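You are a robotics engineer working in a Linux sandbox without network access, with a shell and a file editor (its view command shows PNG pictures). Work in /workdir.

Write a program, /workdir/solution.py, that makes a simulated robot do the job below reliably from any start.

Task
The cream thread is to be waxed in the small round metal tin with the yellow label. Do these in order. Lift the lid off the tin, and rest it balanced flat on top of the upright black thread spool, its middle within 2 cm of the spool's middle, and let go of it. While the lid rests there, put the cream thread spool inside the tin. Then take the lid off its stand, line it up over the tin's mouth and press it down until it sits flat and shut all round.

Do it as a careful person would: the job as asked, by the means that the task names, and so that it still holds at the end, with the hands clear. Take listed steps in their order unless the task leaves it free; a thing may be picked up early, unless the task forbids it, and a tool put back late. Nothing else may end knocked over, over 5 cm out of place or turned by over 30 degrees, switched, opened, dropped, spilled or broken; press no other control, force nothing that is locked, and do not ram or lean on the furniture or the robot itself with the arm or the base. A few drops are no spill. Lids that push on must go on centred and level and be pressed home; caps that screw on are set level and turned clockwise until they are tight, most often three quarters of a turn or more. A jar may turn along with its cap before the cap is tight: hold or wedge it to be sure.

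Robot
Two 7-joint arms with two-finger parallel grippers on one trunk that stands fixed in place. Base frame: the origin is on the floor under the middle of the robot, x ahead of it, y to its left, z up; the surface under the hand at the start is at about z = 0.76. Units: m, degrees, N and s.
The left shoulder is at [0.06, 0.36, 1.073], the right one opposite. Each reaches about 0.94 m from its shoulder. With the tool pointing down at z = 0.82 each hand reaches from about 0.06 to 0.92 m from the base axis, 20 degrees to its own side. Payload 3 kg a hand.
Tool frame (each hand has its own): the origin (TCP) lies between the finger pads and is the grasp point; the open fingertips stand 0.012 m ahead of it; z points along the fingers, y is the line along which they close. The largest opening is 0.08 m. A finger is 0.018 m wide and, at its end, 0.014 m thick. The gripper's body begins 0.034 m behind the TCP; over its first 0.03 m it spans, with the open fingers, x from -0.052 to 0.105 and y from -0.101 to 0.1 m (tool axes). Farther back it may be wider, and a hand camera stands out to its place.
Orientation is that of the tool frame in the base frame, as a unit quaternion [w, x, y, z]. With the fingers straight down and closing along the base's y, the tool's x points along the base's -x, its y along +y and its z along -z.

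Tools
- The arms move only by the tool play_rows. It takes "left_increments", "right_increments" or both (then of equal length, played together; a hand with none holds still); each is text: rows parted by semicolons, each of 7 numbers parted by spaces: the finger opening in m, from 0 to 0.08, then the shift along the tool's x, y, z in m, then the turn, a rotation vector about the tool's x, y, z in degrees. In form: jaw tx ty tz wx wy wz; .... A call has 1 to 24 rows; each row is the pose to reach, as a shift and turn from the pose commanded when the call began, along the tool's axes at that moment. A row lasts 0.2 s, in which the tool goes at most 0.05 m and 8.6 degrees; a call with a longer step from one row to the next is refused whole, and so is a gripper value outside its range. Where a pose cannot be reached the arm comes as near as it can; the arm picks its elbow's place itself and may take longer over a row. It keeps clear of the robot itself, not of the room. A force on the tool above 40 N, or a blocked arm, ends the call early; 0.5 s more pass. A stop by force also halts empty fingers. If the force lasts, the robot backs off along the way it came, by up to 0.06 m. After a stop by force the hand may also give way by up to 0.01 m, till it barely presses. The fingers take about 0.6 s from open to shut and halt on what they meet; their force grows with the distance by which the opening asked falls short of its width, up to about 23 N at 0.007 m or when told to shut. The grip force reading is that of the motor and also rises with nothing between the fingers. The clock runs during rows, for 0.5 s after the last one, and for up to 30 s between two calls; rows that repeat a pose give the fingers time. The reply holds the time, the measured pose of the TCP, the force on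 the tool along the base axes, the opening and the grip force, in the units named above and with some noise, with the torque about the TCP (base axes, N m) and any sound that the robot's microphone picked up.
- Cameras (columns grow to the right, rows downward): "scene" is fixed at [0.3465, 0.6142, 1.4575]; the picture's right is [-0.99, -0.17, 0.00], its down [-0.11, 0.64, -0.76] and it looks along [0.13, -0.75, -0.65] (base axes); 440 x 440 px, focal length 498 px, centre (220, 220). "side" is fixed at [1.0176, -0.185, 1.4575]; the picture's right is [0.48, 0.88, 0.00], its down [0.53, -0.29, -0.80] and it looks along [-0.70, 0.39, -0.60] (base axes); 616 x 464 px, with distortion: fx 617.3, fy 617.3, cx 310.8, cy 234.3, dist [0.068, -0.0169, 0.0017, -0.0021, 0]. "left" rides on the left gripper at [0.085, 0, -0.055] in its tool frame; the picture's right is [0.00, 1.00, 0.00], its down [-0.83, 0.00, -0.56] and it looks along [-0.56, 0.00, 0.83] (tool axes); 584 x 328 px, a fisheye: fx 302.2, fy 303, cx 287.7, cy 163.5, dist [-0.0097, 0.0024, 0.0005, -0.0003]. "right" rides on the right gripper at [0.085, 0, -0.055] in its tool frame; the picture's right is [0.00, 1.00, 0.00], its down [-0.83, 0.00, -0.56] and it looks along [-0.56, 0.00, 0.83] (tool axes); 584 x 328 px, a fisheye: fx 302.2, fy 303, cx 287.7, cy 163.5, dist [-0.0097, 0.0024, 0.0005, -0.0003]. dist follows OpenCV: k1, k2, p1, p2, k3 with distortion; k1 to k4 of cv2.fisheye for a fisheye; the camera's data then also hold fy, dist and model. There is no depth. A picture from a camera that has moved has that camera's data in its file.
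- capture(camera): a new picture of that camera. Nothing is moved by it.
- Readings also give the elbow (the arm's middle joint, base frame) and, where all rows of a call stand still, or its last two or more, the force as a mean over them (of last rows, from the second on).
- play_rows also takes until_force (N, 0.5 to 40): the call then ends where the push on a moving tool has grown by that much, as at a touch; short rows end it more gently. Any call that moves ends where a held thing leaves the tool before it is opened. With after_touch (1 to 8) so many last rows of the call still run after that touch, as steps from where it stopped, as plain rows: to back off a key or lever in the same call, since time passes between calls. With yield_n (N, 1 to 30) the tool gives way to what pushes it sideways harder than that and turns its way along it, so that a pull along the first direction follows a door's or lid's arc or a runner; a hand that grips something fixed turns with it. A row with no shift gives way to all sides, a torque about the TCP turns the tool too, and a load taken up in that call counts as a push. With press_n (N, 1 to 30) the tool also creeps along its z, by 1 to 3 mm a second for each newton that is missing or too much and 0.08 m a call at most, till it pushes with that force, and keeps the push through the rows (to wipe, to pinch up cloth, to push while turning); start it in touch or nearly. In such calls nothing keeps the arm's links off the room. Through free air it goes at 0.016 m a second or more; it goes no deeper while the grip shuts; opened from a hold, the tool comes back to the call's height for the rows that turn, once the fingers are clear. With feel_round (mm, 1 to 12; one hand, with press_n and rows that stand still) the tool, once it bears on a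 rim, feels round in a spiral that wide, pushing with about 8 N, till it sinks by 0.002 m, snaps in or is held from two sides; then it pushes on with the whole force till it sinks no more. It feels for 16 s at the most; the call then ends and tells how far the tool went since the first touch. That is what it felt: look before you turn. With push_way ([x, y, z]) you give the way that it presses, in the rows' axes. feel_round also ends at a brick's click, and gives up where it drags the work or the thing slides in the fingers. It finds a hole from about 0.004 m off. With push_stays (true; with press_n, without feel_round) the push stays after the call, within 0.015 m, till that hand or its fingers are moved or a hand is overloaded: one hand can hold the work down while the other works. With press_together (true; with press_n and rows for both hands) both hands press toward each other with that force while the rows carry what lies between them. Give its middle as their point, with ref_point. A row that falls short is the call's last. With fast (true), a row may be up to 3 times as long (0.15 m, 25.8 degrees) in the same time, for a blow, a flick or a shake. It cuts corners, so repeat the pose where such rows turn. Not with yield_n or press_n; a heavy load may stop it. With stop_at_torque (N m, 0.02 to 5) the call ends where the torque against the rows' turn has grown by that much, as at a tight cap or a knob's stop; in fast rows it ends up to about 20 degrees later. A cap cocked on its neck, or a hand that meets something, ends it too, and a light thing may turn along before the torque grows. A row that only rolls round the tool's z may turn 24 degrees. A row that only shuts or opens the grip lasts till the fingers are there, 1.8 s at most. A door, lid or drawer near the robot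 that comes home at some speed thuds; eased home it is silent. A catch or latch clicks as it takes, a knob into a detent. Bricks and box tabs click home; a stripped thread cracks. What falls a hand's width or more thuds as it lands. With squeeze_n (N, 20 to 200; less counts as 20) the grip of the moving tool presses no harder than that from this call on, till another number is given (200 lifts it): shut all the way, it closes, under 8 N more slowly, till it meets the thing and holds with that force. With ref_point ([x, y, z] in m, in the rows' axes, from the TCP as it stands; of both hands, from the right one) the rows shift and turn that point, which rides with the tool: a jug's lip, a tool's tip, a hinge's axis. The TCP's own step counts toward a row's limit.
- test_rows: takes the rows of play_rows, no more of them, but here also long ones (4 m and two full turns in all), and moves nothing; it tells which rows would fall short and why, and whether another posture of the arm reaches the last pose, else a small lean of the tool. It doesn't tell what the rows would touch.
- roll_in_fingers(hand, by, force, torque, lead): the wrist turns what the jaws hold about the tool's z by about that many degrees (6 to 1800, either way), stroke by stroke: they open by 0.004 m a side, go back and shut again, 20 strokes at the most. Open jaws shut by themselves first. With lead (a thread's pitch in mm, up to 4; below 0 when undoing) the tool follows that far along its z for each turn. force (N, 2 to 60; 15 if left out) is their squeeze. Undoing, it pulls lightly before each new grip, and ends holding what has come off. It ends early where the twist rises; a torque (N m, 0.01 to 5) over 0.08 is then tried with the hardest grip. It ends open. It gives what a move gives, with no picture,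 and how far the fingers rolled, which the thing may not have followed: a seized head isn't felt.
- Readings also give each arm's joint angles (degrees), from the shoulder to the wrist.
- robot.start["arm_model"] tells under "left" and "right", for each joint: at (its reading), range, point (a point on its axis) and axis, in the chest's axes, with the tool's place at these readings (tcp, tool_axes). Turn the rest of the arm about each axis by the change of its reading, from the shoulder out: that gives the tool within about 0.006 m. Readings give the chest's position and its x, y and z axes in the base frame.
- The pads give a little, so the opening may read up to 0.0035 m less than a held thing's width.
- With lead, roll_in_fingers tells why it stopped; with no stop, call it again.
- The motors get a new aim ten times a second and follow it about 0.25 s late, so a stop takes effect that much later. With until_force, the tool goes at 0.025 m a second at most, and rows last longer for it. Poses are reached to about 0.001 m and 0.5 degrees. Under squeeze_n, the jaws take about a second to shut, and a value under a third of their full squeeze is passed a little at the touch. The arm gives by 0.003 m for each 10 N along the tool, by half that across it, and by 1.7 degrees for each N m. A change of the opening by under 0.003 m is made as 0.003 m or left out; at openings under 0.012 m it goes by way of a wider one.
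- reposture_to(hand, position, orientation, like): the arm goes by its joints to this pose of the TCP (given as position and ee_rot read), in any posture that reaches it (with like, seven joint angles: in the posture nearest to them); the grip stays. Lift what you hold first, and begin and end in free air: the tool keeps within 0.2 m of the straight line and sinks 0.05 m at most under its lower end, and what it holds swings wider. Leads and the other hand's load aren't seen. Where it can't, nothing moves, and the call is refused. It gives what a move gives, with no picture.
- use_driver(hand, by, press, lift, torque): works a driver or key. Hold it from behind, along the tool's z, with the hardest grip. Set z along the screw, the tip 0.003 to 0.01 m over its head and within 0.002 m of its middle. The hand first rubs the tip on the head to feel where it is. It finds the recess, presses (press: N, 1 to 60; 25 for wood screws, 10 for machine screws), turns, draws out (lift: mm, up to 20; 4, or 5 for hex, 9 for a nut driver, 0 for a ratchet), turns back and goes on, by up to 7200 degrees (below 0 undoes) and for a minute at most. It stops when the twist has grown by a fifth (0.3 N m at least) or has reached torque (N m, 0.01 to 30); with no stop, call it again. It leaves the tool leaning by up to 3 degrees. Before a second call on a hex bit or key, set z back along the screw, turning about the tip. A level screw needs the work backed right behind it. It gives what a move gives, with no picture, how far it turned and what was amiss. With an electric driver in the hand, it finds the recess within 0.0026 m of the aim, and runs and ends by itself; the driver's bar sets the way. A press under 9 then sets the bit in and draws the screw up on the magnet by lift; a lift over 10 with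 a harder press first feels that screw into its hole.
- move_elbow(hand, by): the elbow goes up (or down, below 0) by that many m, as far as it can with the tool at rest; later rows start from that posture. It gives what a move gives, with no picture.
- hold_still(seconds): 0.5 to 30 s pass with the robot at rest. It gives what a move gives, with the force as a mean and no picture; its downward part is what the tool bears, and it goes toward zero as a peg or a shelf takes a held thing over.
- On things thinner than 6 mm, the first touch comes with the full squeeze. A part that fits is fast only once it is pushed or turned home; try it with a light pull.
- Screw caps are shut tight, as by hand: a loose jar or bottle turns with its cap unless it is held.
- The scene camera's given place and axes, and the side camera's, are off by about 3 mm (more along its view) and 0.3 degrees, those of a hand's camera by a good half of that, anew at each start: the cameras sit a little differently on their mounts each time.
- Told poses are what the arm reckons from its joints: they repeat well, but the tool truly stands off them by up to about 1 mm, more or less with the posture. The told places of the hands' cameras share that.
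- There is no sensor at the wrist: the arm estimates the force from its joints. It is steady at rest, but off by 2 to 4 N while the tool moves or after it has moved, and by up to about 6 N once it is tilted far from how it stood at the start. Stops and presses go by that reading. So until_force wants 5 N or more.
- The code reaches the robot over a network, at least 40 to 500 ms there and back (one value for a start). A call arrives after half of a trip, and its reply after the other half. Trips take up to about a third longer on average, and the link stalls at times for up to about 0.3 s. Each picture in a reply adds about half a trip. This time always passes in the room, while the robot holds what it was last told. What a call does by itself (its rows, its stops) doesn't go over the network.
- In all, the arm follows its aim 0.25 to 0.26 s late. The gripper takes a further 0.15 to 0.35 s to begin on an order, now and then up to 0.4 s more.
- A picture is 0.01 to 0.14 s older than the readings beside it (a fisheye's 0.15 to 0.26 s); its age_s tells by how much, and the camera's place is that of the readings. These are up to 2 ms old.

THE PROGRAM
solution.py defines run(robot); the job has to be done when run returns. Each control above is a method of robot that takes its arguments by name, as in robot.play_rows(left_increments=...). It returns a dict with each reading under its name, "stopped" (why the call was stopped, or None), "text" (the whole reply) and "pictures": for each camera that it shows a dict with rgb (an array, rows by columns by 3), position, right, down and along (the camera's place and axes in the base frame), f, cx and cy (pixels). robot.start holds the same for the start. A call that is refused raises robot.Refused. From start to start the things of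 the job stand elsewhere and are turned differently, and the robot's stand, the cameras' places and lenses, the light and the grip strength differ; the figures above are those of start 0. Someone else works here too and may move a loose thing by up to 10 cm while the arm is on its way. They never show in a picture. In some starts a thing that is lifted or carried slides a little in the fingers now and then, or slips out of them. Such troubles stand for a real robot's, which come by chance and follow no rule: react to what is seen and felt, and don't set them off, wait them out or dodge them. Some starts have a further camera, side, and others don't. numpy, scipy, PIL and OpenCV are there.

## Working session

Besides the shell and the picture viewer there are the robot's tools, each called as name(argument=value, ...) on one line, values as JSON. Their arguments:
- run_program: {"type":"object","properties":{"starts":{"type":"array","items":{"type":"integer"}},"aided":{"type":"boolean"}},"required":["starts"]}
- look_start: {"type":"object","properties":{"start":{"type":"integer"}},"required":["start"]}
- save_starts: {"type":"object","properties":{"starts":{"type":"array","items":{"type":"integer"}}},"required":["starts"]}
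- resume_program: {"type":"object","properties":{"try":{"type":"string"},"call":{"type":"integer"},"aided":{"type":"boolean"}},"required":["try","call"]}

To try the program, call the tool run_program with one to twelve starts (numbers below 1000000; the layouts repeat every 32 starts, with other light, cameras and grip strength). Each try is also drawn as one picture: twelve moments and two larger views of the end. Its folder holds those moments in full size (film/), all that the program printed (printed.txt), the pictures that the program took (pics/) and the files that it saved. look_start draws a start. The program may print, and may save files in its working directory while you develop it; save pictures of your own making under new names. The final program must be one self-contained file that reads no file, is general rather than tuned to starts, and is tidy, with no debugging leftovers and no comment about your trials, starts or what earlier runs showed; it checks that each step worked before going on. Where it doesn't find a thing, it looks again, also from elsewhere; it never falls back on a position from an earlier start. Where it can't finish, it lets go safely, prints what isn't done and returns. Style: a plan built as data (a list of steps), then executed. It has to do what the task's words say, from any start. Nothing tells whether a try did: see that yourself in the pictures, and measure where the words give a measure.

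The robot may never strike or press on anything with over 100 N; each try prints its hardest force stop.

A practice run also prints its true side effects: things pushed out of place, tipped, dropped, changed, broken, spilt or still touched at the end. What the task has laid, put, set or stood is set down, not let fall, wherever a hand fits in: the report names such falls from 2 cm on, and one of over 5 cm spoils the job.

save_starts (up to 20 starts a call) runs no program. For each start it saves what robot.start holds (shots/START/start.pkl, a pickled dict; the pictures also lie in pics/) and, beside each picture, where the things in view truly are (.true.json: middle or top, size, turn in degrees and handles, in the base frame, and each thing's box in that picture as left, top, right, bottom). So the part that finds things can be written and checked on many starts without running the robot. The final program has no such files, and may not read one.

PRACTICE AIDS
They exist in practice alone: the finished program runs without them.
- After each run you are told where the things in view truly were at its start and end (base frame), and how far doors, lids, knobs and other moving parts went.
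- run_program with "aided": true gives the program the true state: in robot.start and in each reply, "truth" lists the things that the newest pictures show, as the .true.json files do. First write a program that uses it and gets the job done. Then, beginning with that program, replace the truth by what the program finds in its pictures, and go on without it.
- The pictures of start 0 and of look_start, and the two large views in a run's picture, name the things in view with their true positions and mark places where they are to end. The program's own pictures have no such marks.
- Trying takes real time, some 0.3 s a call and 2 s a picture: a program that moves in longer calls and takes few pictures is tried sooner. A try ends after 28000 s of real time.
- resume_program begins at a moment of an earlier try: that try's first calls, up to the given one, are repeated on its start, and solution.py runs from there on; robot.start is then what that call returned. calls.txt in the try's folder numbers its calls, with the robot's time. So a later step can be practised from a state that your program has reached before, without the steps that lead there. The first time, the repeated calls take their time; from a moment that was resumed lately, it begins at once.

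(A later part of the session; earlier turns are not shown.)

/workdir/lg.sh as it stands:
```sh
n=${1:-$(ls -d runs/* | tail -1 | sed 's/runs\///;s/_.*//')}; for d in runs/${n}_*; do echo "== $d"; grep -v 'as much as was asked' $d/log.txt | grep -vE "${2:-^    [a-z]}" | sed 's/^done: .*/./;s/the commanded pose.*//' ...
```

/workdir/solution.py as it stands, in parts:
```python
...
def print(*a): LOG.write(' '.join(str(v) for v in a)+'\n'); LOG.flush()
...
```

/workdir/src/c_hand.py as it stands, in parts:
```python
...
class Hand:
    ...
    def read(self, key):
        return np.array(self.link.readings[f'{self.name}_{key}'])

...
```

run_program(starts=[112,113,114,128,129,130,131,132,133,134,143,147], aided=true)

```text
start 112: the program ran to its end; ended at 256 s after 193 calls; force stops 0; side effects: none; picture: runs/042_start112/film.png
truly, at the start (base frame, m): small wax polish tin middle [0.553, -0.175, 0.795], turned -176.0 degrees; lid middle [0.553, -0.175, 0.833], turned -176.0 degrees; thread spool middle [0.573, 0.181, 0.781], turned 31.0 degrees; thread spool middle [0.63, -0.161, 0.781], turned -117.0 degrees; vice jaw middle [0.77, -0.368, 0.815], slid to 0.0 (shut 0.0, open 0.012); vice screw middle [0.77, -0.447, 0.812], turned to 0.0 degrees (shut 0.0, open 1440.0); thread spool middle [0.54, 0.3, 0.781], turned -90.0 degrees; waste quill stub middle [0.712, -0.228, 0.766], turned -105.0 degrees; tin scrap dish middle [0.73, -0.22, 0.772], turned -90.0 degrees; waste quill stub middle [0.736, -0.228, 0.766], turned -81.0 degrees; waste quill stub middle [0.724, -0.212, 0.766], turned -93.0 degrees; waste quill stub middle [0.748, -0.212, 0.766], turned -69.0 degrees; white soaking dish middle [0.745, -0.08, 0.78],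 turned -90.0 degrees
truly, at the end (base frame, m): small wax polish tin middle [0.552, -0.175, 0.795], turned -177.0 degrees; lid middle [0.552, -0.175, 0.833], turned 178.0 degrees; thread spool middle [0.573, 0.181, 0.781], turned 31.0 degrees; thread spool middle [0.553, -0.175, 0.785], turned -117.0 degrees; thread spool middle [0.54, 0.3, 0.781], turned -90.0 degrees
truly, parts that move: vice jaw slides from 0 (shut) to 12 (open) mm: 0 at the start, 0 to 0 on the way, 0 at the end; vice screw turns from 0 (shut) to 1440 (open) degrees: 0 at the start, 0 to 0 on the way, 0 at the end

start 113: the program ran to its end; ended at 331 s after 214 calls; force stops 0; side effects: none; picture: runs/042_start113/film.png
truly, at the start (base frame, m): small wax polish tin middle [0.359, -0.148, 0.795], turned 110.0 degrees; lid middle [0.359, -0.148, 0.833], turned 110.0 degrees; thread spool middle [0.361, 0.202, 0.781], turned 154.0 degrees; thread spool middle [0.455, -0.147, 0.781], turned -92.0 degrees; vice jaw middle [0.57, -0.368, 0.815], slid to 0.0 (shut 0.0, open 0.012); vice screw middle [0.57, -0.447, 0.812], turned to 0.0 degrees (shut 0.0, open 1440.0); waste quill stub middle [0.536, -0.228, 0.766], turned -81.0 degrees; sanding disc middle [0.782, -0.3, 0.835], turned to 0.0 degrees (shut 0.0, open 360.0); tin scrap dish middle [0.53, -0.22, 0.772], turned -90.0 degrees; waste quill stub middle [0.512, -0.228, 0.766], turned -105.0 degrees; wooden stirring stick middle [0.645, -0.265, 0.761], turned -98.0 degrees; waste quill stub middle [0.548, -0.212, 0.766], turned -69.0 degrees; waste quill stub middle [0.524, -0.212, 0.766], turned -93.0 degrees; sanding block middle [0.655, -0.16, 0.776], turned -80.0 degrees; white soaking dish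 middle [0.545, -0.08, 0.78], turned -90.0 degrees; sander switch middle [0.855, -0.366, 0.783], slid to 0.0 (shut 0.0, open 0.01)
truly, at the end (base frame, m): small wax polish tin middle [0.359, -0.148, 0.795], turned 110.0 degrees; lid middle [0.359, -0.148, 0.833], turned 100.0 degrees; thread spool middle [0.36, 0.202, 0.781], turned 154.0 degrees; thread spool middle [0.358, -0.144, 0.785], turned -91.0 degrees; vice screw middle [0.57, -0.447, 0.812], turned to 0.0 degrees (shut 0.0, open 1440.0); vice jaw middle [0.57, -0.368, 0.815], slid to 0.0 (shut 0.0, open 0.012); dark grey feather middle [0.532, 0.39, 0.763], turned 65.0 degrees; thread spool middle [0.34, 0.3, 0.781], turned -90.0 degrees; thick quill rail middle [0.581, 0.435, 0.762], turned -112.0 degrees; small spotted feather middle [0.61, 0.425, 0.763], turned 6.0 degrees; pointed clear quill tube middle [0.64, 0.468, 0.762], turned -92.0 degrees; straight long quill middle [0.63, 0.402, 0.763], turned 2.0 degrees; curved long quill middle [0.65, 0.441, 0.762], turned -4.0 degrees
truly, parts that move: vice jaw slides from 0 (shut) to 12 (open) mm: 0 at the start, 0 to 0 on the way, 0 at the end; vice screw turns from 0 (shut) to 1440 (open) degrees: 0 at the start, 0 to 0 on the way, 0 at the end; sanding disc turns from 0 (shut) to 360 (open) degrees: 0 at the start, 0 to 0 on the way, 0 at the end; sander switch slides from 0 (shut) to 10 (open) mm: 0 at the start, 0 to 0 on the way, 0 at the end

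start 114: the program ran to its end; ended at 254 s after 211 calls; force stops 0; side effects: none; picture: runs/042_start114/film.png
truly, at the start (base frame, m): small wax polish tin middle [0.421, -0.071, 0.795], turned 79.0 degrees; lid middle [0.421, -0.071, 0.833], turned 79.0 degrees; thread spool middle [0.389, 0.093, 0.781], turned -12.0 degrees; thread spool middle [0.394, 0.002, 0.781], turned 12.0 degrees; vice jaw middle [0.57, -0.418, 0.815], slid to 0.0 (shut 0.0, open 0.012); waste quill stub middle [0.512, -0.278, 0.766], turned -105.0 degrees; tin scrap dish middle [0.53, -0.27, 0.772], turned -90.0 degrees; waste quill stub middle [0.524, -0.262, 0.766], turned -93.0 degrees; waste quill stub middle [0.536, -0.278, 0.766], turned -81.0 degrees; waste quill stub middle [0.548, -0.262, 0.766], turned -69.0 degrees; white soaking dish middle [0.545, -0.13, 0.78], turned -90.0 degrees; white goose feather middle [0.63, 0.054, 0.77], turned -1.0 degrees; barred wing feather middle [0.619, 0.236, 0.764], turned -21.0 degrees; speckled pheasant feather middle [0.641, 0.247, 0.763], turned -11.0 degrees; small pointed feather middle [0.707, 0.229, 0.761], turned -127.0 degrees; tan downy feather middle [0.645, 0.262, 0.764], turned -12.0 degrees
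truly, at the end (base frame, m): small wax polish tin middle [0.421, -0.072, 0.795], turned 79.0 degrees; lid middle [0.421, -0.072, 0.833], turned 79.0 degrees; thread spool middle [0.389, 0.093, 0.781], turned -12.0 degrees; thread spool middle [0.42, -0.073, 0.785], turned 43.0 degrees; vice screw middle [0.57, -0.497, 0.812], turned to 0.0 degrees (shut 0.0, open 1440.0); vice jaw middle [0.57, -0.418, 0.815], slid to 0.0 (shut 0.0, open 0.012); pencil middle [0.575, 0.625, 0.764], turned 3.0 degrees; dark grey feather middle [0.532, 0.34, 0.763], turned 65.0 degrees; thick quill rail middle [0.581, 0.385, 0.762], turned -112.0 degrees; thread spool middle [0.34, 0.25, 0.781], turned -90.0 degrees; pointed clear quill tube middle [0.64, 0.418, 0.762], turned -92.0 degrees; waste quill stub middle [0.512, -0.278, 0.766], turned -105.0 degrees; small spotted feather middle [0.61, 0.375, 0.763], turned 6.0 degrees; waste quill stub middle [0.536, -0.278, 0.766], turned -81.0 degrees; tin scrap dish middle [0.53, -0.27, 0.772], turned -90.0 degrees; curved long quill middle [0.65, 0.391, 0.762], turned -4.0 degrees
truly, parts that move: vice jaw slides from 0 (shut) to 12 (open) mm: 0 at the start, 0 to 0 on the way, 0 at the end; vice screw turns from 0 (shut) to 1440 (open) degrees: 0 at the start, 0 to 0 on the way, 0 at the end

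start 128: the program ran to its end; ended at 334 s after 195 calls; force stops 0; side effects: none; picture: runs/042_start128/film.png
truly, at the start (base frame, m): small wax polish tin middle [0.462, 0.019, 0.795], turned -79.0 degrees; lid middle [0.462, 0.019, 0.833], turned -79.0 degrees; thread spool middle [0.451, 0.139, 0.781], turned 149.0 degrees; thread spool middle [0.457, -0.058, 0.781], turned -164.0 degrees; vice jaw middle [0.62, -0.318, 0.815], slid to 0.0 (shut 0.0, open 0.012); tin scrap dish middle [0.58, -0.17, 0.772], turned -90.0 degrees; sanding block middle [0.705, -0.11, 0.776], turned -80.0 degrees; sanding disc middle [0.832, -0.25, 0.835], turned to 0.0 degrees (shut 0.0, open 360.0); white soaking dish middle [0.595, -0.03, 0.78], turned -90.0 degrees; wooden stirring stick middle [0.695, -0.215, 0.761], turned -98.0 degrees; vice screw middle [0.62, -0.397, 0.812], turned to 0.0 degrees (shut 0.0, open 1440.0); thread spool middle [0.39, 0.35, 0.781], turned -90.0 degrees; white goose feather middle [0.68, 0.154, 0.77], turned -1.0 degrees; barred wing feather middle [0.669, 0.336, 0.764], turned -21.0 degrees; barred tail feather middle [0.684, 0.113, 0.77], turned 0.0 degrees; long feather tray middle [0.68, 0.115, 0.77], turned -90.0 degrees
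truly, at the end (base frame, m): small wax polish tin middle [0.462, 0.017, 0.795], turned -79.0 degrees; lid middle [0.462, 0.017, 0.833], turned -99.0 degrees; thread spool middle [0.451, 0.139, 0.781], turned 149.0 degrees; thread spool middle [0.46, 0.016, 0.785], turned -75.0 degrees; thread spool middle [0.39, 0.35, 0.781], turned -90.0 degrees; vice screw middle [0.62, -0.397, 0.812], turned to 0.0 degrees (shut 0.0, open 1440.0); dark grey feather middle [0.583, 0.44, 0.763], turned 65.0 degrees; thick quill rail middle [0.631, 0.485, 0.762], turned -112.0 degrees; vice jaw middle [0.62, -0.318, 0.815], slid to 0.0 (shut 0.0, open 0.012); small spotted feather middle [0.66, 0.475, 0.763], turned 6.0 degrees; pencil middle [0.625, 0.725, 0.764], turned 3.0 degrees; straight long quill middle [0.68, 0.452, 0.763], turned 2.0 degrees; pointed clear quill tube middle [0.69, 0.518, 0.762], turned -92.0 degrees
truly, parts that move: vice jaw slides from 0 (shut) to 12 (open) mm: 0 at the start, 0 to 0 on the way, 0 at the end; sanding disc turns from 0 (shut) to 360 (open) degrees: 0 at the start, 0 to 0 on the way, 0 at the end; vice screw turns from 0 (shut) to 1440 (open) degrees: 0 at the start, 0 to 0 on the way, 0 at the end

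start 129: the program ran to its end; ended at 358 s after 221 calls; force stops 0; side effects: none; picture: runs/042_start129/film.png
truly, at the start (base frame, m): small wax polish tin middle [0.38, -0.211, 0.795], turned -99.0 degrees; lid middle [0.38, -0.211, 0.833], turned -99.0 degrees; thread spool middle [0.357, 0.024, 0.781], turned 55.0 degrees; thread spool middle [0.45, -0.117, 0.781], turned 77.0 degrees; vice jaw middle [0.57, -0.418, 0.815], slid to 0.0 (shut 0.0, open 0.012); vice screw middle [0.57, -0.497, 0.812], turned to 0.0 degrees (shut 0.0, open 1440.0); barred tail feather middle [0.634, 0.013, 0.77], turned 0.0 degrees; white soaking dish middle [0.545, -0.13, 0.78], turned -90.0 degrees; black-tipped feather middle [0.638, -0.026, 0.769], turned 1.0 degrees; long feather tray middle [0.63, 0.015, 0.77], turned -90.0 degrees; white goose feather middle [0.63, 0.054, 0.77], turned -1.0 degrees; art brush middle [0.67, -0.08, 0.765], turned -2.0 degrees; sanding block middle [0.655, -0.21, 0.776], turned -80.0 degrees; waste quill stub middle [0.536, -0.278, 0.766], turned -81.0 degrees; waste quill stub middle [0.512, -0.278, 0.766], turned -105.0 degrees; tin scrap dish middle [0.53, -0.27, 0.772], turned -90.0 degrees
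truly, at the end (base frame, m): small wax polish tin middle [0.381, -0.21, 0.795], turned -99.0 degrees; lid middle [0.381, -0.21, 0.833], turned -159.0 degrees; thread spool middle [0.357, 0.024, 0.781], turned 55.0 degrees; thread spool middle [0.385, -0.204, 0.785], turned -13.0 degrees; vice screw middle [0.57, -0.497, 0.812], turned to 0.0 degrees (shut 0.0, open 1440.0); vice jaw middle [0.57, -0.418, 0.815], slid to 0.0 (shut 0.0, open 0.012); dark grey feather middle [0.532, 0.34, 0.763], turned 65.0 degrees; thick quill rail middle [0.581, 0.385, 0.762], turned -112.0 degrees; thread spool middle [0.34, 0.25, 0.781], turned -90.0 degrees; waste quill stub middle [0.512, -0.278, 0.766], turned -105.0 degrees; small spotted feather middle [0.61, 0.375, 0.763], turned 6.0 degrees; waste quill stub middle [0.536, -0.278, 0.766], turned -81.0 degrees; tin scrap dish middle [0.53, -0.27, 0.772], turned -90.0 degrees; curved long quill middle [0.65, 0.391, 0.762], turned -4.0 degrees; straight long quill middle [0.63, 0.352, 0.763], turned 2.0 degrees; waste quill stub middle [0.524, -0.262, 0.766], turned -93.0 degrees
truly, parts that move: vice jaw slides from 0 (shut) to 12 (open) mm: 0 at the start, 0 to 0 on the way, 0 at the end; vice screw turns from 0 (shut) to 1440 (open) degrees: 0 at the start, 0 to 0 on the way, 0 at the end

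start 130: the program ran to its end; ended at 298 s after 197 calls; force stops 0; side effects: none; picture: runs/042_start130/film.png
truly, at the start (base frame, m): small wax polish tin middle [0.277, -0.112, 0.795], turned -89.0 degrees; lid middle [0.277, -0.112, 0.833], turned -89.0 degrees; thread spool middle [0.451, 0.163, 0.781], turned 136.0 degrees; thread spool middle [0.382, -0.312, 0.781], turned 102.0 degrees; lamp shade middle [0.862, 0.113, 1.183], turned to -0.0 degrees (shut 0.0, open 50.0); vice jaw middle [0.57, -0.418, 0.815], slid to 0.0 (shut 0.0, open 0.012); vice screw middle [0.57, -0.497, 0.812], turned to 0.0 degrees (shut 0.0, open 1440.0); waste quill stub middle [0.536, -0.278, 0.766], turned -81.0 degrees; waste quill stub middle [0.512, -0.278, 0.766], turned -105.0 degrees; tin scrap dish middle [0.53, -0.27, 0.772], turned -90.0 degrees; waste quill stub middle [0.524, -0.262, 0.766], turned -93.0 degrees; waste quill stub middle [0.548, -0.262, 0.766], turned -69.0 degrees; wooden stirring stick middle [0.645, -0.315, 0.761], turned -98.0 degrees; sanding disc middle [0.782, -0.35, 0.835], turned to 0.0 degrees (shut 0.0, open 360.0); sanding block middle [0.655, -0.21, 0.776], turned -80.0 degrees; white goose feather middle [0.63, 0.054, 0.77], turned -1.0 degrees
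truly, at the end (base frame, m): small wax polish tin middle [0.278, -0.111, 0.795], turned -88.0 degrees; lid middle [0.278, -0.111, 0.833], turned -88.0 degrees; thread spool middle [0.451, 0.163, 0.781], turned 137.0 degrees; thread spool middle [0.277, -0.111, 0.785], turned 102.0 degrees; vice screw middle [0.57, -0.497, 0.812], turned to 0.0 degrees (shut 0.0, open 1440.0); vice jaw middle [0.57, -0.418, 0.815], slid to 0.0 (shut 0.0, open 0.012); pencil middle [0.575, 0.625, 0.764], turned 3.0 degrees; dark grey feather middle [0.532, 0.34, 0.763], turned 65.0 degrees; plywood gluing jig middle [0.545, 0.735, 0.765], turned -90.0 degrees; thick quill rail middle [0.581, 0.385, 0.762], turned -112.0 degrees; thread spool middle [0.34, 0.25, 0.781], turned -90.0 degrees; waste quill stub middle [0.512, -0.278, 0.766], turned -105.0 degrees; small spotted feather middle [0.61, 0.375, 0.763], turned 6.0 degrees; waste quill stub middle [0.536, -0.278, 0.766], turned -81.0 degrees; tin scrap dish middle [0.53, -0.27, 0.772], turned -90.0 degrees; curved long quill middle [0.65, 0.391, 0.762], turned -4.0 degrees
truly, parts that move: lamp shade turns from 0 (shut) to 50 (open) degrees: -0 at the start, -0 to -0 on the way, -0 at the end; vice jaw slides from 0 (shut) to 12 (open) mm: 0 at the start, 0 to 0 on the way, 0 at the end; vice screw turns from 0 (shut) to 1440 (open) degrees: 0 at the start, 0 to 0 on the way, 0 at the end; sanding disc turns from 0 (shut) to 360 (open) degrees: 0 at the start, 0 to 0 on the way, 0 at the end

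start 131: the program ran to its end; ended at 261 s after 196 calls; force stops 0; side effects: none; picture: runs/042_start131/film.png
truly, at the start (base frame, m): small wax polish tin middle [0.373, -0.031, 0.795], turned 86.0 degrees; lid middle [0.373, -0.031, 0.833], turned 86.0 degrees; thread spool middle [0.489, 0.133, 0.781], turned -133.0 degrees; thread spool middle [0.468, -0.15, 0.781], turned 6.0 degrees; barred wing feather middle [0.669, 0.286, 0.764], turned -21.0 degrees; tan downy feather middle [0.696, 0.312, 0.764], turned -12.0 degrees; speckled pheasant feather middle [0.691, 0.297, 0.763], turned -11.0 degrees; white goose feather middle [0.68, 0.104, 0.77], turned -1.0 degrees; thread spool middle [0.39, 0.3, 0.781], turned -90.0 degrees; grey goose feather middle [0.727, 0.311, 0.762], turned 39.0 degrees; barred tail feather middle [0.684, 0.063, 0.77], turned 0.0 degrees; vice jaw middle [0.62, -0.368, 0.815], slid to 0.0 (shut 0.0, open 0.012); long feather tray middle [0.68, 0.065, 0.77], turned -90.0 degrees; dark grey feather middle [0.583, 0.39, 0.763], turned 65.0 degrees; small pointed feather middle [0.758, 0.279, 0.761], turned -127.0 degrees; grey down feather middle [0.747, 0.322, 0.764], turned -51.0 degrees
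truly, at the end (base frame, m): small wax polish tin middle [0.374, -0.033, 0.795], turned 86.0 degrees; lid middle [0.374, -0.033, 0.833], turned 86.0 degrees; thread spool middle [0.489, 0.133, 0.781], turned -133.0 degrees; thread spool middle [0.373, -0.033, 0.785], turned 6.0 degrees; vice screw middle [0.62, -0.447, 0.812], turned to 0.0 degrees (shut 0.0, open 1440.0); thread spool middle [0.39, 0.3, 0.781], turned -90.0 degrees; vice jaw middle [0.62, -0.368, 0.815], slid to 0.0 (shut 0.0, open 0.012); dark grey feather middle [0.583, 0.39, 0.763], turned 65.0 degrees; thick quill rail middle [0.631, 0.435, 0.762], turned -112.0 degrees; pencil middle [0.625, 0.675, 0.764], turned 3.0 degrees; small spotted feather middle [0.66, 0.425, 0.763], turned 6.0 degrees; pointed clear quill tube middle [0.69, 0.468, 0.762], turned -92.0 degrees
truly, parts that move: vice jaw slides from 0 (shut) to 12 (open) mm: 0 at the start, 0 to 0 on the way, 0 at the end; vice screw turns from 0 (shut) to 1440 (open) degrees: 0 at the start, 0 to 0 on the way, 0 at the end

start 132: the program ran to its end; ended at 291 s after 199 calls; force stops 0; side effects: none; picture: runs/042_start132/film.png
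truly, at the start (base frame, m): small wax polish tin middle [0.44, 0.01, 0.795], turned -179.0 degrees; lid middle [0.44, 0.01, 0.833], turned -179.0 degrees; thread spool middle [0.654, 0.167, 0.781], turned -104.0 degrees; thread spool middle [0.562, -0.132, 0.781], turned -9.0 degrees; vice jaw middle [0.77, -0.368, 0.815], slid to 0.0 (shut 0.0, open 0.012); thread spool middle [0.54, 0.3, 0.781], turned -90.0 degrees; vice screw middle [0.77, -0.447, 0.812], turned to 0.0 degrees (shut 0.0, open 1440.0); tin scrap dish middle [0.73, -0.22, 0.772], turned -90.0 degrees; waste quill stub middle [0.736, -0.228, 0.766], turned -81.0 degrees; waste quill stub middle [0.748, -0.212, 0.766], turned -69.0 degrees; white soaking dish middle [0.745, -0.08, 0.78], turned -90.0 degrees; wooden stirring stick middle [0.845, -0.265, 0.761], turned -98.0 degrees
truly, at the end (base frame, m): small wax polish tin middle [0.44, 0.01, 0.795], turned -179.0 degrees; lid middle [0.44, 0.01, 0.833], turned -179.0 degrees; thread spool middle [0.654, 0.167, 0.781], turned -104.0 degrees; thread spool middle [0.44, 0.01, 0.785], turned -9.0 degrees; thread spool middle [0.54, 0.3, 0.781], turned -90.0 degrees
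truly, parts that move: vice jaw slides from 0 (shut) to 12 (open) mm: 0 at the start, 0 to 0 on the way, 0 at the end; vice screw turns from 0 (shut) to 1440 (open) degrees: 0 at the start, 0 to 0 on the way, 0 at the end

start 133: the program ran to its end; ended at 230 s after 187 calls; force stops 0; side effects: none; picture: runs/042_start133/film.png
truly, at the start (base frame, m): small wax polish tin middle [0.419, -0.105, 0.795], turned -47.0 degrees; lid middle [0.419, -0.105, 0.833], turned -47.0 degrees; thread spool middle [0.368, 0.053, 0.781], turned -98.0 degrees; thread spool middle [0.409, -0.239, 0.781], turned -76.0 degrees; vice jaw middle [0.57, -0.418, 0.815], slid to 0.0 (shut 0.0, open 0.012); tin scrap dish middle [0.53, -0.27, 0.772], turned -90.0 degrees; vice screw middle [0.57, -0.497, 0.812], turned to 0.0 degrees (shut 0.0, open 1440.0); barred tail feather middle [0.634, 0.013, 0.77], turned 0.0 degrees; long feather tray middle [0.63, 0.015, 0.77], turned -90.0 degrees; white goose feather middle [0.63, 0.054, 0.77], turned -1.0 degrees; white soaking dish middle [0.545, -0.13, 0.78], turned -90.0 degrees; black-tipped feather middle [0.638, -0.026, 0.769], turned 1.0 degrees; lamp shade middle [0.862, 0.113, 1.183], turned to -0.0 degrees (shut 0.0, open 50.0); art brush middle [0.67, -0.08, 0.765], turned -2.0 degrees; wooden stirring stick middle [0.645, -0.315, 0.761], turned -98.0 degrees; thread spool middle [0.34, 0.25, 0.781], turned -90.0 degrees
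truly, at the end (base frame, m): small wax polish tin middle [0.42, -0.105, 0.795], turned -47.0 degrees; lid middle [0.42, -0.105, 0.833], turned -48.0 degrees; thread spool middle [0.368, 0.053, 0.781], turned -98.0 degrees; thread spool middle [0.42, -0.105, 0.785], turned -106.0 degrees; vice screw middle [0.57, -0.497, 0.812], turned to 0.0 degrees (shut 0.0, open 1440.0); vice jaw middle [0.57, -0.418, 0.815], slid to 0.0 (shut 0.0, open 0.012); pencil middle [0.575, 0.625, 0.764], turned 3.0 degrees; dark grey feather middle [0.532, 0.34, 0.763], turned 65.0 degrees; plywood gluing jig middle [0.545, 0.735, 0.765], turned -90.0 degrees; thick quill rail middle [0.581, 0.385, 0.762], turned -112.0 degrees; thread spool middle [0.34, 0.25, 0.781], turned -90.0 degrees; pointed clear quill tube middle [0.64, 0.418, 0.762], turned -92.0 degrees; waste quill stub middle [0.512, -0.278, 0.766], turned -105.0 degrees; small spotted feather middle [0.61, 0.375, 0.763], turned 6.0 degrees; waste quill stub middle [0.536, -0.278, 0.766], turned -81.0 degrees; tin scrap dish middle [0.53, -0.27, 0.772], turned -90.0 degrees
truly, parts that move: vice jaw slides from 0 (shut) to 12 (open) mm: 0 at the start, 0 to 0 on the way, 0 at the end; vice screw turns from 0 (shut) to 1440 (open) degrees: 0 at the start, 0 to 0 on the way, 0 at the end; lamp shade turns from 0 (shut) to 50 (open) degrees: -0 at the start, -0 to -0 on the way, -0 at the end; sanding disc turns from 0 (shut) to 360 (open) degrees: 0 at the start, 0 to 0 on the way, 0 at the end

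start 134: the program ran to its end; ended at 261 s after 210 calls; force stops 0; side effects: none; picture: runs/042_start134/film.png
truly, at the start (base frame, m): small wax polish tin middle [0.412, 0.071, 0.795], turned -17.0 degrees; lid middle [0.412, 0.071, 0.833], turned -17.0 degrees; thread spool middle [0.372, 0.26, 0.781], turned -115.0 degrees; thread spool middle [0.36, -0.078, 0.781], turned 108.0 degrees; white soaking dish middle [0.545, -0.03, 0.78], turned -90.0 degrees; tin scrap dish middle [0.53, -0.17, 0.772], turned -90.0 degrees; waste quill stub middle [0.524, -0.162, 0.766], turned -93.0 degrees; waste quill stub middle [0.548, -0.162, 0.766], turned -69.0 degrees; tan downy feather middle [0.646, 0.362, 0.764], turned -12.0 degrees; barred wing feather middle [0.619, 0.336, 0.764], turned -21.0 degrees; waste quill stub middle [0.536, -0.178, 0.766], turned -81.0 degrees; waste quill stub middle [0.512, -0.178, 0.766], turned -105.0 degrees; straight long quill middle [0.63, 0.452, 0.763], turned 2.0 degrees; dark grey feather middle [0.533, 0.44, 0.763], turned 65.0 degrees; sanding block middle [0.655, -0.11, 0.776], turned -80.0 degrees; speckled pheasant feather middle [0.641, 0.347, 0.763], turned -11.0 degrees
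truly, at the end (base frame, m): small wax polish tin middle [0.413, 0.071, 0.795], turned -17.0 degrees; lid middle [0.413, 0.071, 0.833], turned -11.0 degrees; thread spool middle [0.373, 0.26, 0.781], turned -115.0 degrees; thread spool middle [0.412, 0.07, 0.785], turned 108.0 degrees; thread spool middle [0.34, 0.35, 0.781], turned -90.0 degrees; vice screw middle [0.57, -0.397, 0.812], turned to 0.0 degrees (shut 0.0, open 1440.0); dark grey feather middle [0.533, 0.44, 0.763], turned 65.0 degrees; thick quill rail middle [0.581, 0.485, 0.762], turned -112.0 degrees; vice jaw middle [0.57, -0.318, 0.815], slid to 0.0 (shut 0.0, open 0.012); small spotted feather middle [0.61, 0.475, 0.763], turned 6.0 degrees; straight long quill middle [0.63, 0.452, 0.763], turned 2.0 degrees; pointed clear quill tube middle [0.64, 0.518, 0.762], turned -92.0 degrees; pencil middle [0.575, 0.725, 0.764], turned 3.0 degrees; curved long quill middle [0.65, 0.491, 0.762], turned -4.0 degrees; short quill rail middle [0.657, 0.43, 0.762], turned -92.0 degrees; tan downy feather middle [0.646, 0.362, 0.764], turned -12.0 degrees
truly, parts that move: vice screw turns from 0 (shut) to 1440 (open) degrees: 0 at the start, 0 to 0 on the way, 0 at the end; vice jaw slides from 0 (shut) to 12 (open) mm: 0 at the start, 0 to 0 on the way, 0 at the end

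start 143: the program ran to its end; ended at 281 s after 215 calls; force stops 0; side effects: none; picture: runs/042_start143/film.png
truly, at the start (base frame, m): small wax polish tin middle [0.659, -0.178, 0.795], turned 31.0 degrees; lid middle [0.659, -0.178, 0.833], turned 31.0 degrees; thread spool middle [0.805, 0.276, 0.781], turned 41.0 degrees; thread spool middle [0.778, -0.007, 0.781], turned 6.0 degrees; thread spool middle [0.69, 0.35, 0.781], turned -90.0 degrees; vice jaw middle [0.92, -0.318, 0.815], slid to 0.0 (shut 0.0, open 0.012)
truly, at the end (base frame, m): small wax polish tin middle [0.658, -0.177, 0.795], turned 31.0 degrees; lid middle [0.658, -0.177, 0.833], turned 32.0 degrees; thread spool middle [0.805, 0.276, 0.781], turned 41.0 degrees; thread spool middle [0.657, -0.177, 0.785], turned 6.0 degrees
truly, parts that move: vice jaw slides from 0 (shut) to 12 (open) mm: 0 at the start, 0 to 0 on the way, 0 at the end; vice screw turns from 0 (shut) to 1440 (open) degrees: 0 at the start, 0 to 0 on the way, 0 at the end

start 147: the program ran to its end; ended at 345 s after 211 calls; force stops 0; side effects: none; picture: runs/042_start147/film.png
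truly, at the start (base frame, m): small wax polish tin middle [0.704, -0.08, 0.795], turned 155.0 degrees; lid middle [0.704, -0.08, 0.833], turned 155.0 degrees; thread spool middle [0.847, 0.085, 0.781], turned 163.0 degrees; thread spool middle [0.823, -0.131, 0.781], turned -143.0 degrees; thread spool middle [0.79, 0.25, 0.781], turned -90.0 degrees
truly, at the end (base frame, m): small wax polish tin middle [0.707, -0.079, 0.795], turned 155.0 degrees; lid middle [0.707, -0.079, 0.833], turned 156.0 degrees; thread spool middle [0.847, 0.085, 0.781], turned 163.0 degrees; thread spool middle [0.707, -0.079, 0.785], turned -82.0 degrees
truly, parts that move: vice jaw slides from 0 (shut) to 12 (open) mm: 0 at the start, 0 to 0 on the way, 0 at the end
```

```bash
cd /workdir; sh lg.sh 042
```

```text
== runs/042_start112
. . . . . . . 

== runs/042_start113
. . . . . . . 

== runs/042_start114
. . . . . . . 

== runs/042_start128
. . . . . . . 

== runs/042_start129
. . . put the cream spool in the tin: the cream spool is not in the grip put the cream spool in the tin: the cream has moved . . . . 

== runs/042_start130
. . . . . . . 

== runs/042_start131
. . . . . . . 

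== runs/042_start132
. . . . . . . 

== runs/042_start133
. . . . . . . 

== runs/042_start134
. . . . . . . 

== runs/042_start143
. . . . . . . 

== runs/042_start147
. . . . . . . 
```

```bash
cd /workdir; cat src/a_head.py src/b_arm.py src/c_hand.py src/d0_view.py src/d_see.py src/e_job.py > solution.py; cp -r src src_042; wc -l solution.py; awk 'length>120' solution.py; python -m pyflakes solution.py 2>&1 | head; grep -n "truth\|open(\|pickle\|json\|imwrite\|sleep" solution.py; python - <<'E'
import ast,re
s=open('/workdir/solution.py').read(); t=ast.parse(s)
names=set()
for n in ast.walk(t):
    if isinstance(n,(ast.FunctionDef,ast.ClassDef)): names.add(n.name)
    if isinstance(n,ast.Name) and isinstance(n.ctx,ast.Store): names.add(n.id)
    if isinstance(n,ast.Attribute) and isinstance(n.ctx,ast.Store): names.add(n.attr)
    if isinstance(n,ast.alias): names.add(n.asname or n.name)
print('used once:',[n for n in names if len(re.findall(r'\b'+re.escape(n)+r'\b',s))<2])
E
grep -n "#" solution.py | cut -c1-170
```

```text
1335 solution.py
python3.13: No module named pyflakes
used once: ['run']
12:# Sizes of the things, in m.
15:LIP_R, LIP_Z, RIM_R, RIM_Z = 0.0293, -0.0018, 0.0368, 0.0016     # the mouth's inner and outer edge, from the tin's top
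17:FACE_R = 0.0328         # the lid's grey face; the rim beyond it mirrors the bench
20:SHUT_H, LOOSE_H = 0.0754, 0.0766     # the lid's top over the bench, pressed home and merely laid on
21:LID_GRIP = 0.0075       # how far the fingertips reach under the top of the lid that they carry
22:MOUTH_DEPTH = 0.0165    # how far the fingers go into the tin with the spool between them
25:# Sizes of the gripper, in m.
29:ASKEW = 12          # degrees of tilt, beyond which the lid leans on something
30:MOST_SLANT = 63     # degrees from straight down, beyond which a sighting is too rough
33:MEETING = np.array([0.5, 0.0, 1.0])     # where the hands face each other to pass the lid
34:# The fingers' leans from straight down, each with its cost. They give more reach or room; below 0 the camera rises.
38:# The hand cameras sweep the bench along these lanes (y), stopping at these stations (x, lean).
111:# ---------------------------------------------------------------- arm geometry
147:    MOST_BENT = np.radians(161)     # an elbow bent further brings the wrist up against the upper arm
216:# ---------------------------------------------------------------- moving
245:        self.load = None                # what the fingers carry
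246:        self.way_out = np.zeros(3)      # the shift that frees the fingers from a tight place
247:        self.aim = None                 # the pose to which it last travelled
248:        self.doubts = []                # such poses from which something has gone wrong
249:        self.mount = None               # correction of the camera's place, once it is measured
331:            most = np.maximum(0.001, np.abs(self.read('position') - self.position))     # what it misses by in free air
385:            self.link.call('hold_still', seconds=2)     # time for the fingers to shut, if they have lost it
407:# ---------------------------------------------------------------- seeing
409:# Tones are weights on the logarithms of red, green and blue; their differences hold in any light.
532:    if np.linalg.norm(centre - view.position) < 0.26:   # close by, the shape is proof enough even in glare
732:# ---------------------------------------------------------------- the job
740:        self.places = {}                # the middle of each thing's top, by name
742:        self.spool_axis = 0.0           # the heading of the cream spool, if it lies on its side
743:        self.lid_normal = UP            # the way that the lid's top faces
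744:        self.gauger = None              # the hand that felt the height of the shut lid
761:    # ------------------------------------------------------------ looking
769:        for name, other in itertools.permutations(SPOOLS, 2):     # a half-hidden spool may look like another
858:    # ------------------------------------------------------------ choosing how to reach
943:    # ------------------------------------------------------------ opening the tin
1047:    # ------------------------------------------------------------ moving the lid
1099:            self.sight(hand, 'tin', np.inf)     # it must not have come up with the lid
1204:        give = 0.003 + 0.018 * distance(lid, hand.arm.base) ** 2     # the arm is softer the farther it reaches
1220:    # ------------------------------------------------------------ the cream spool
1284:    # ------------------------------------------------------------ ending
```

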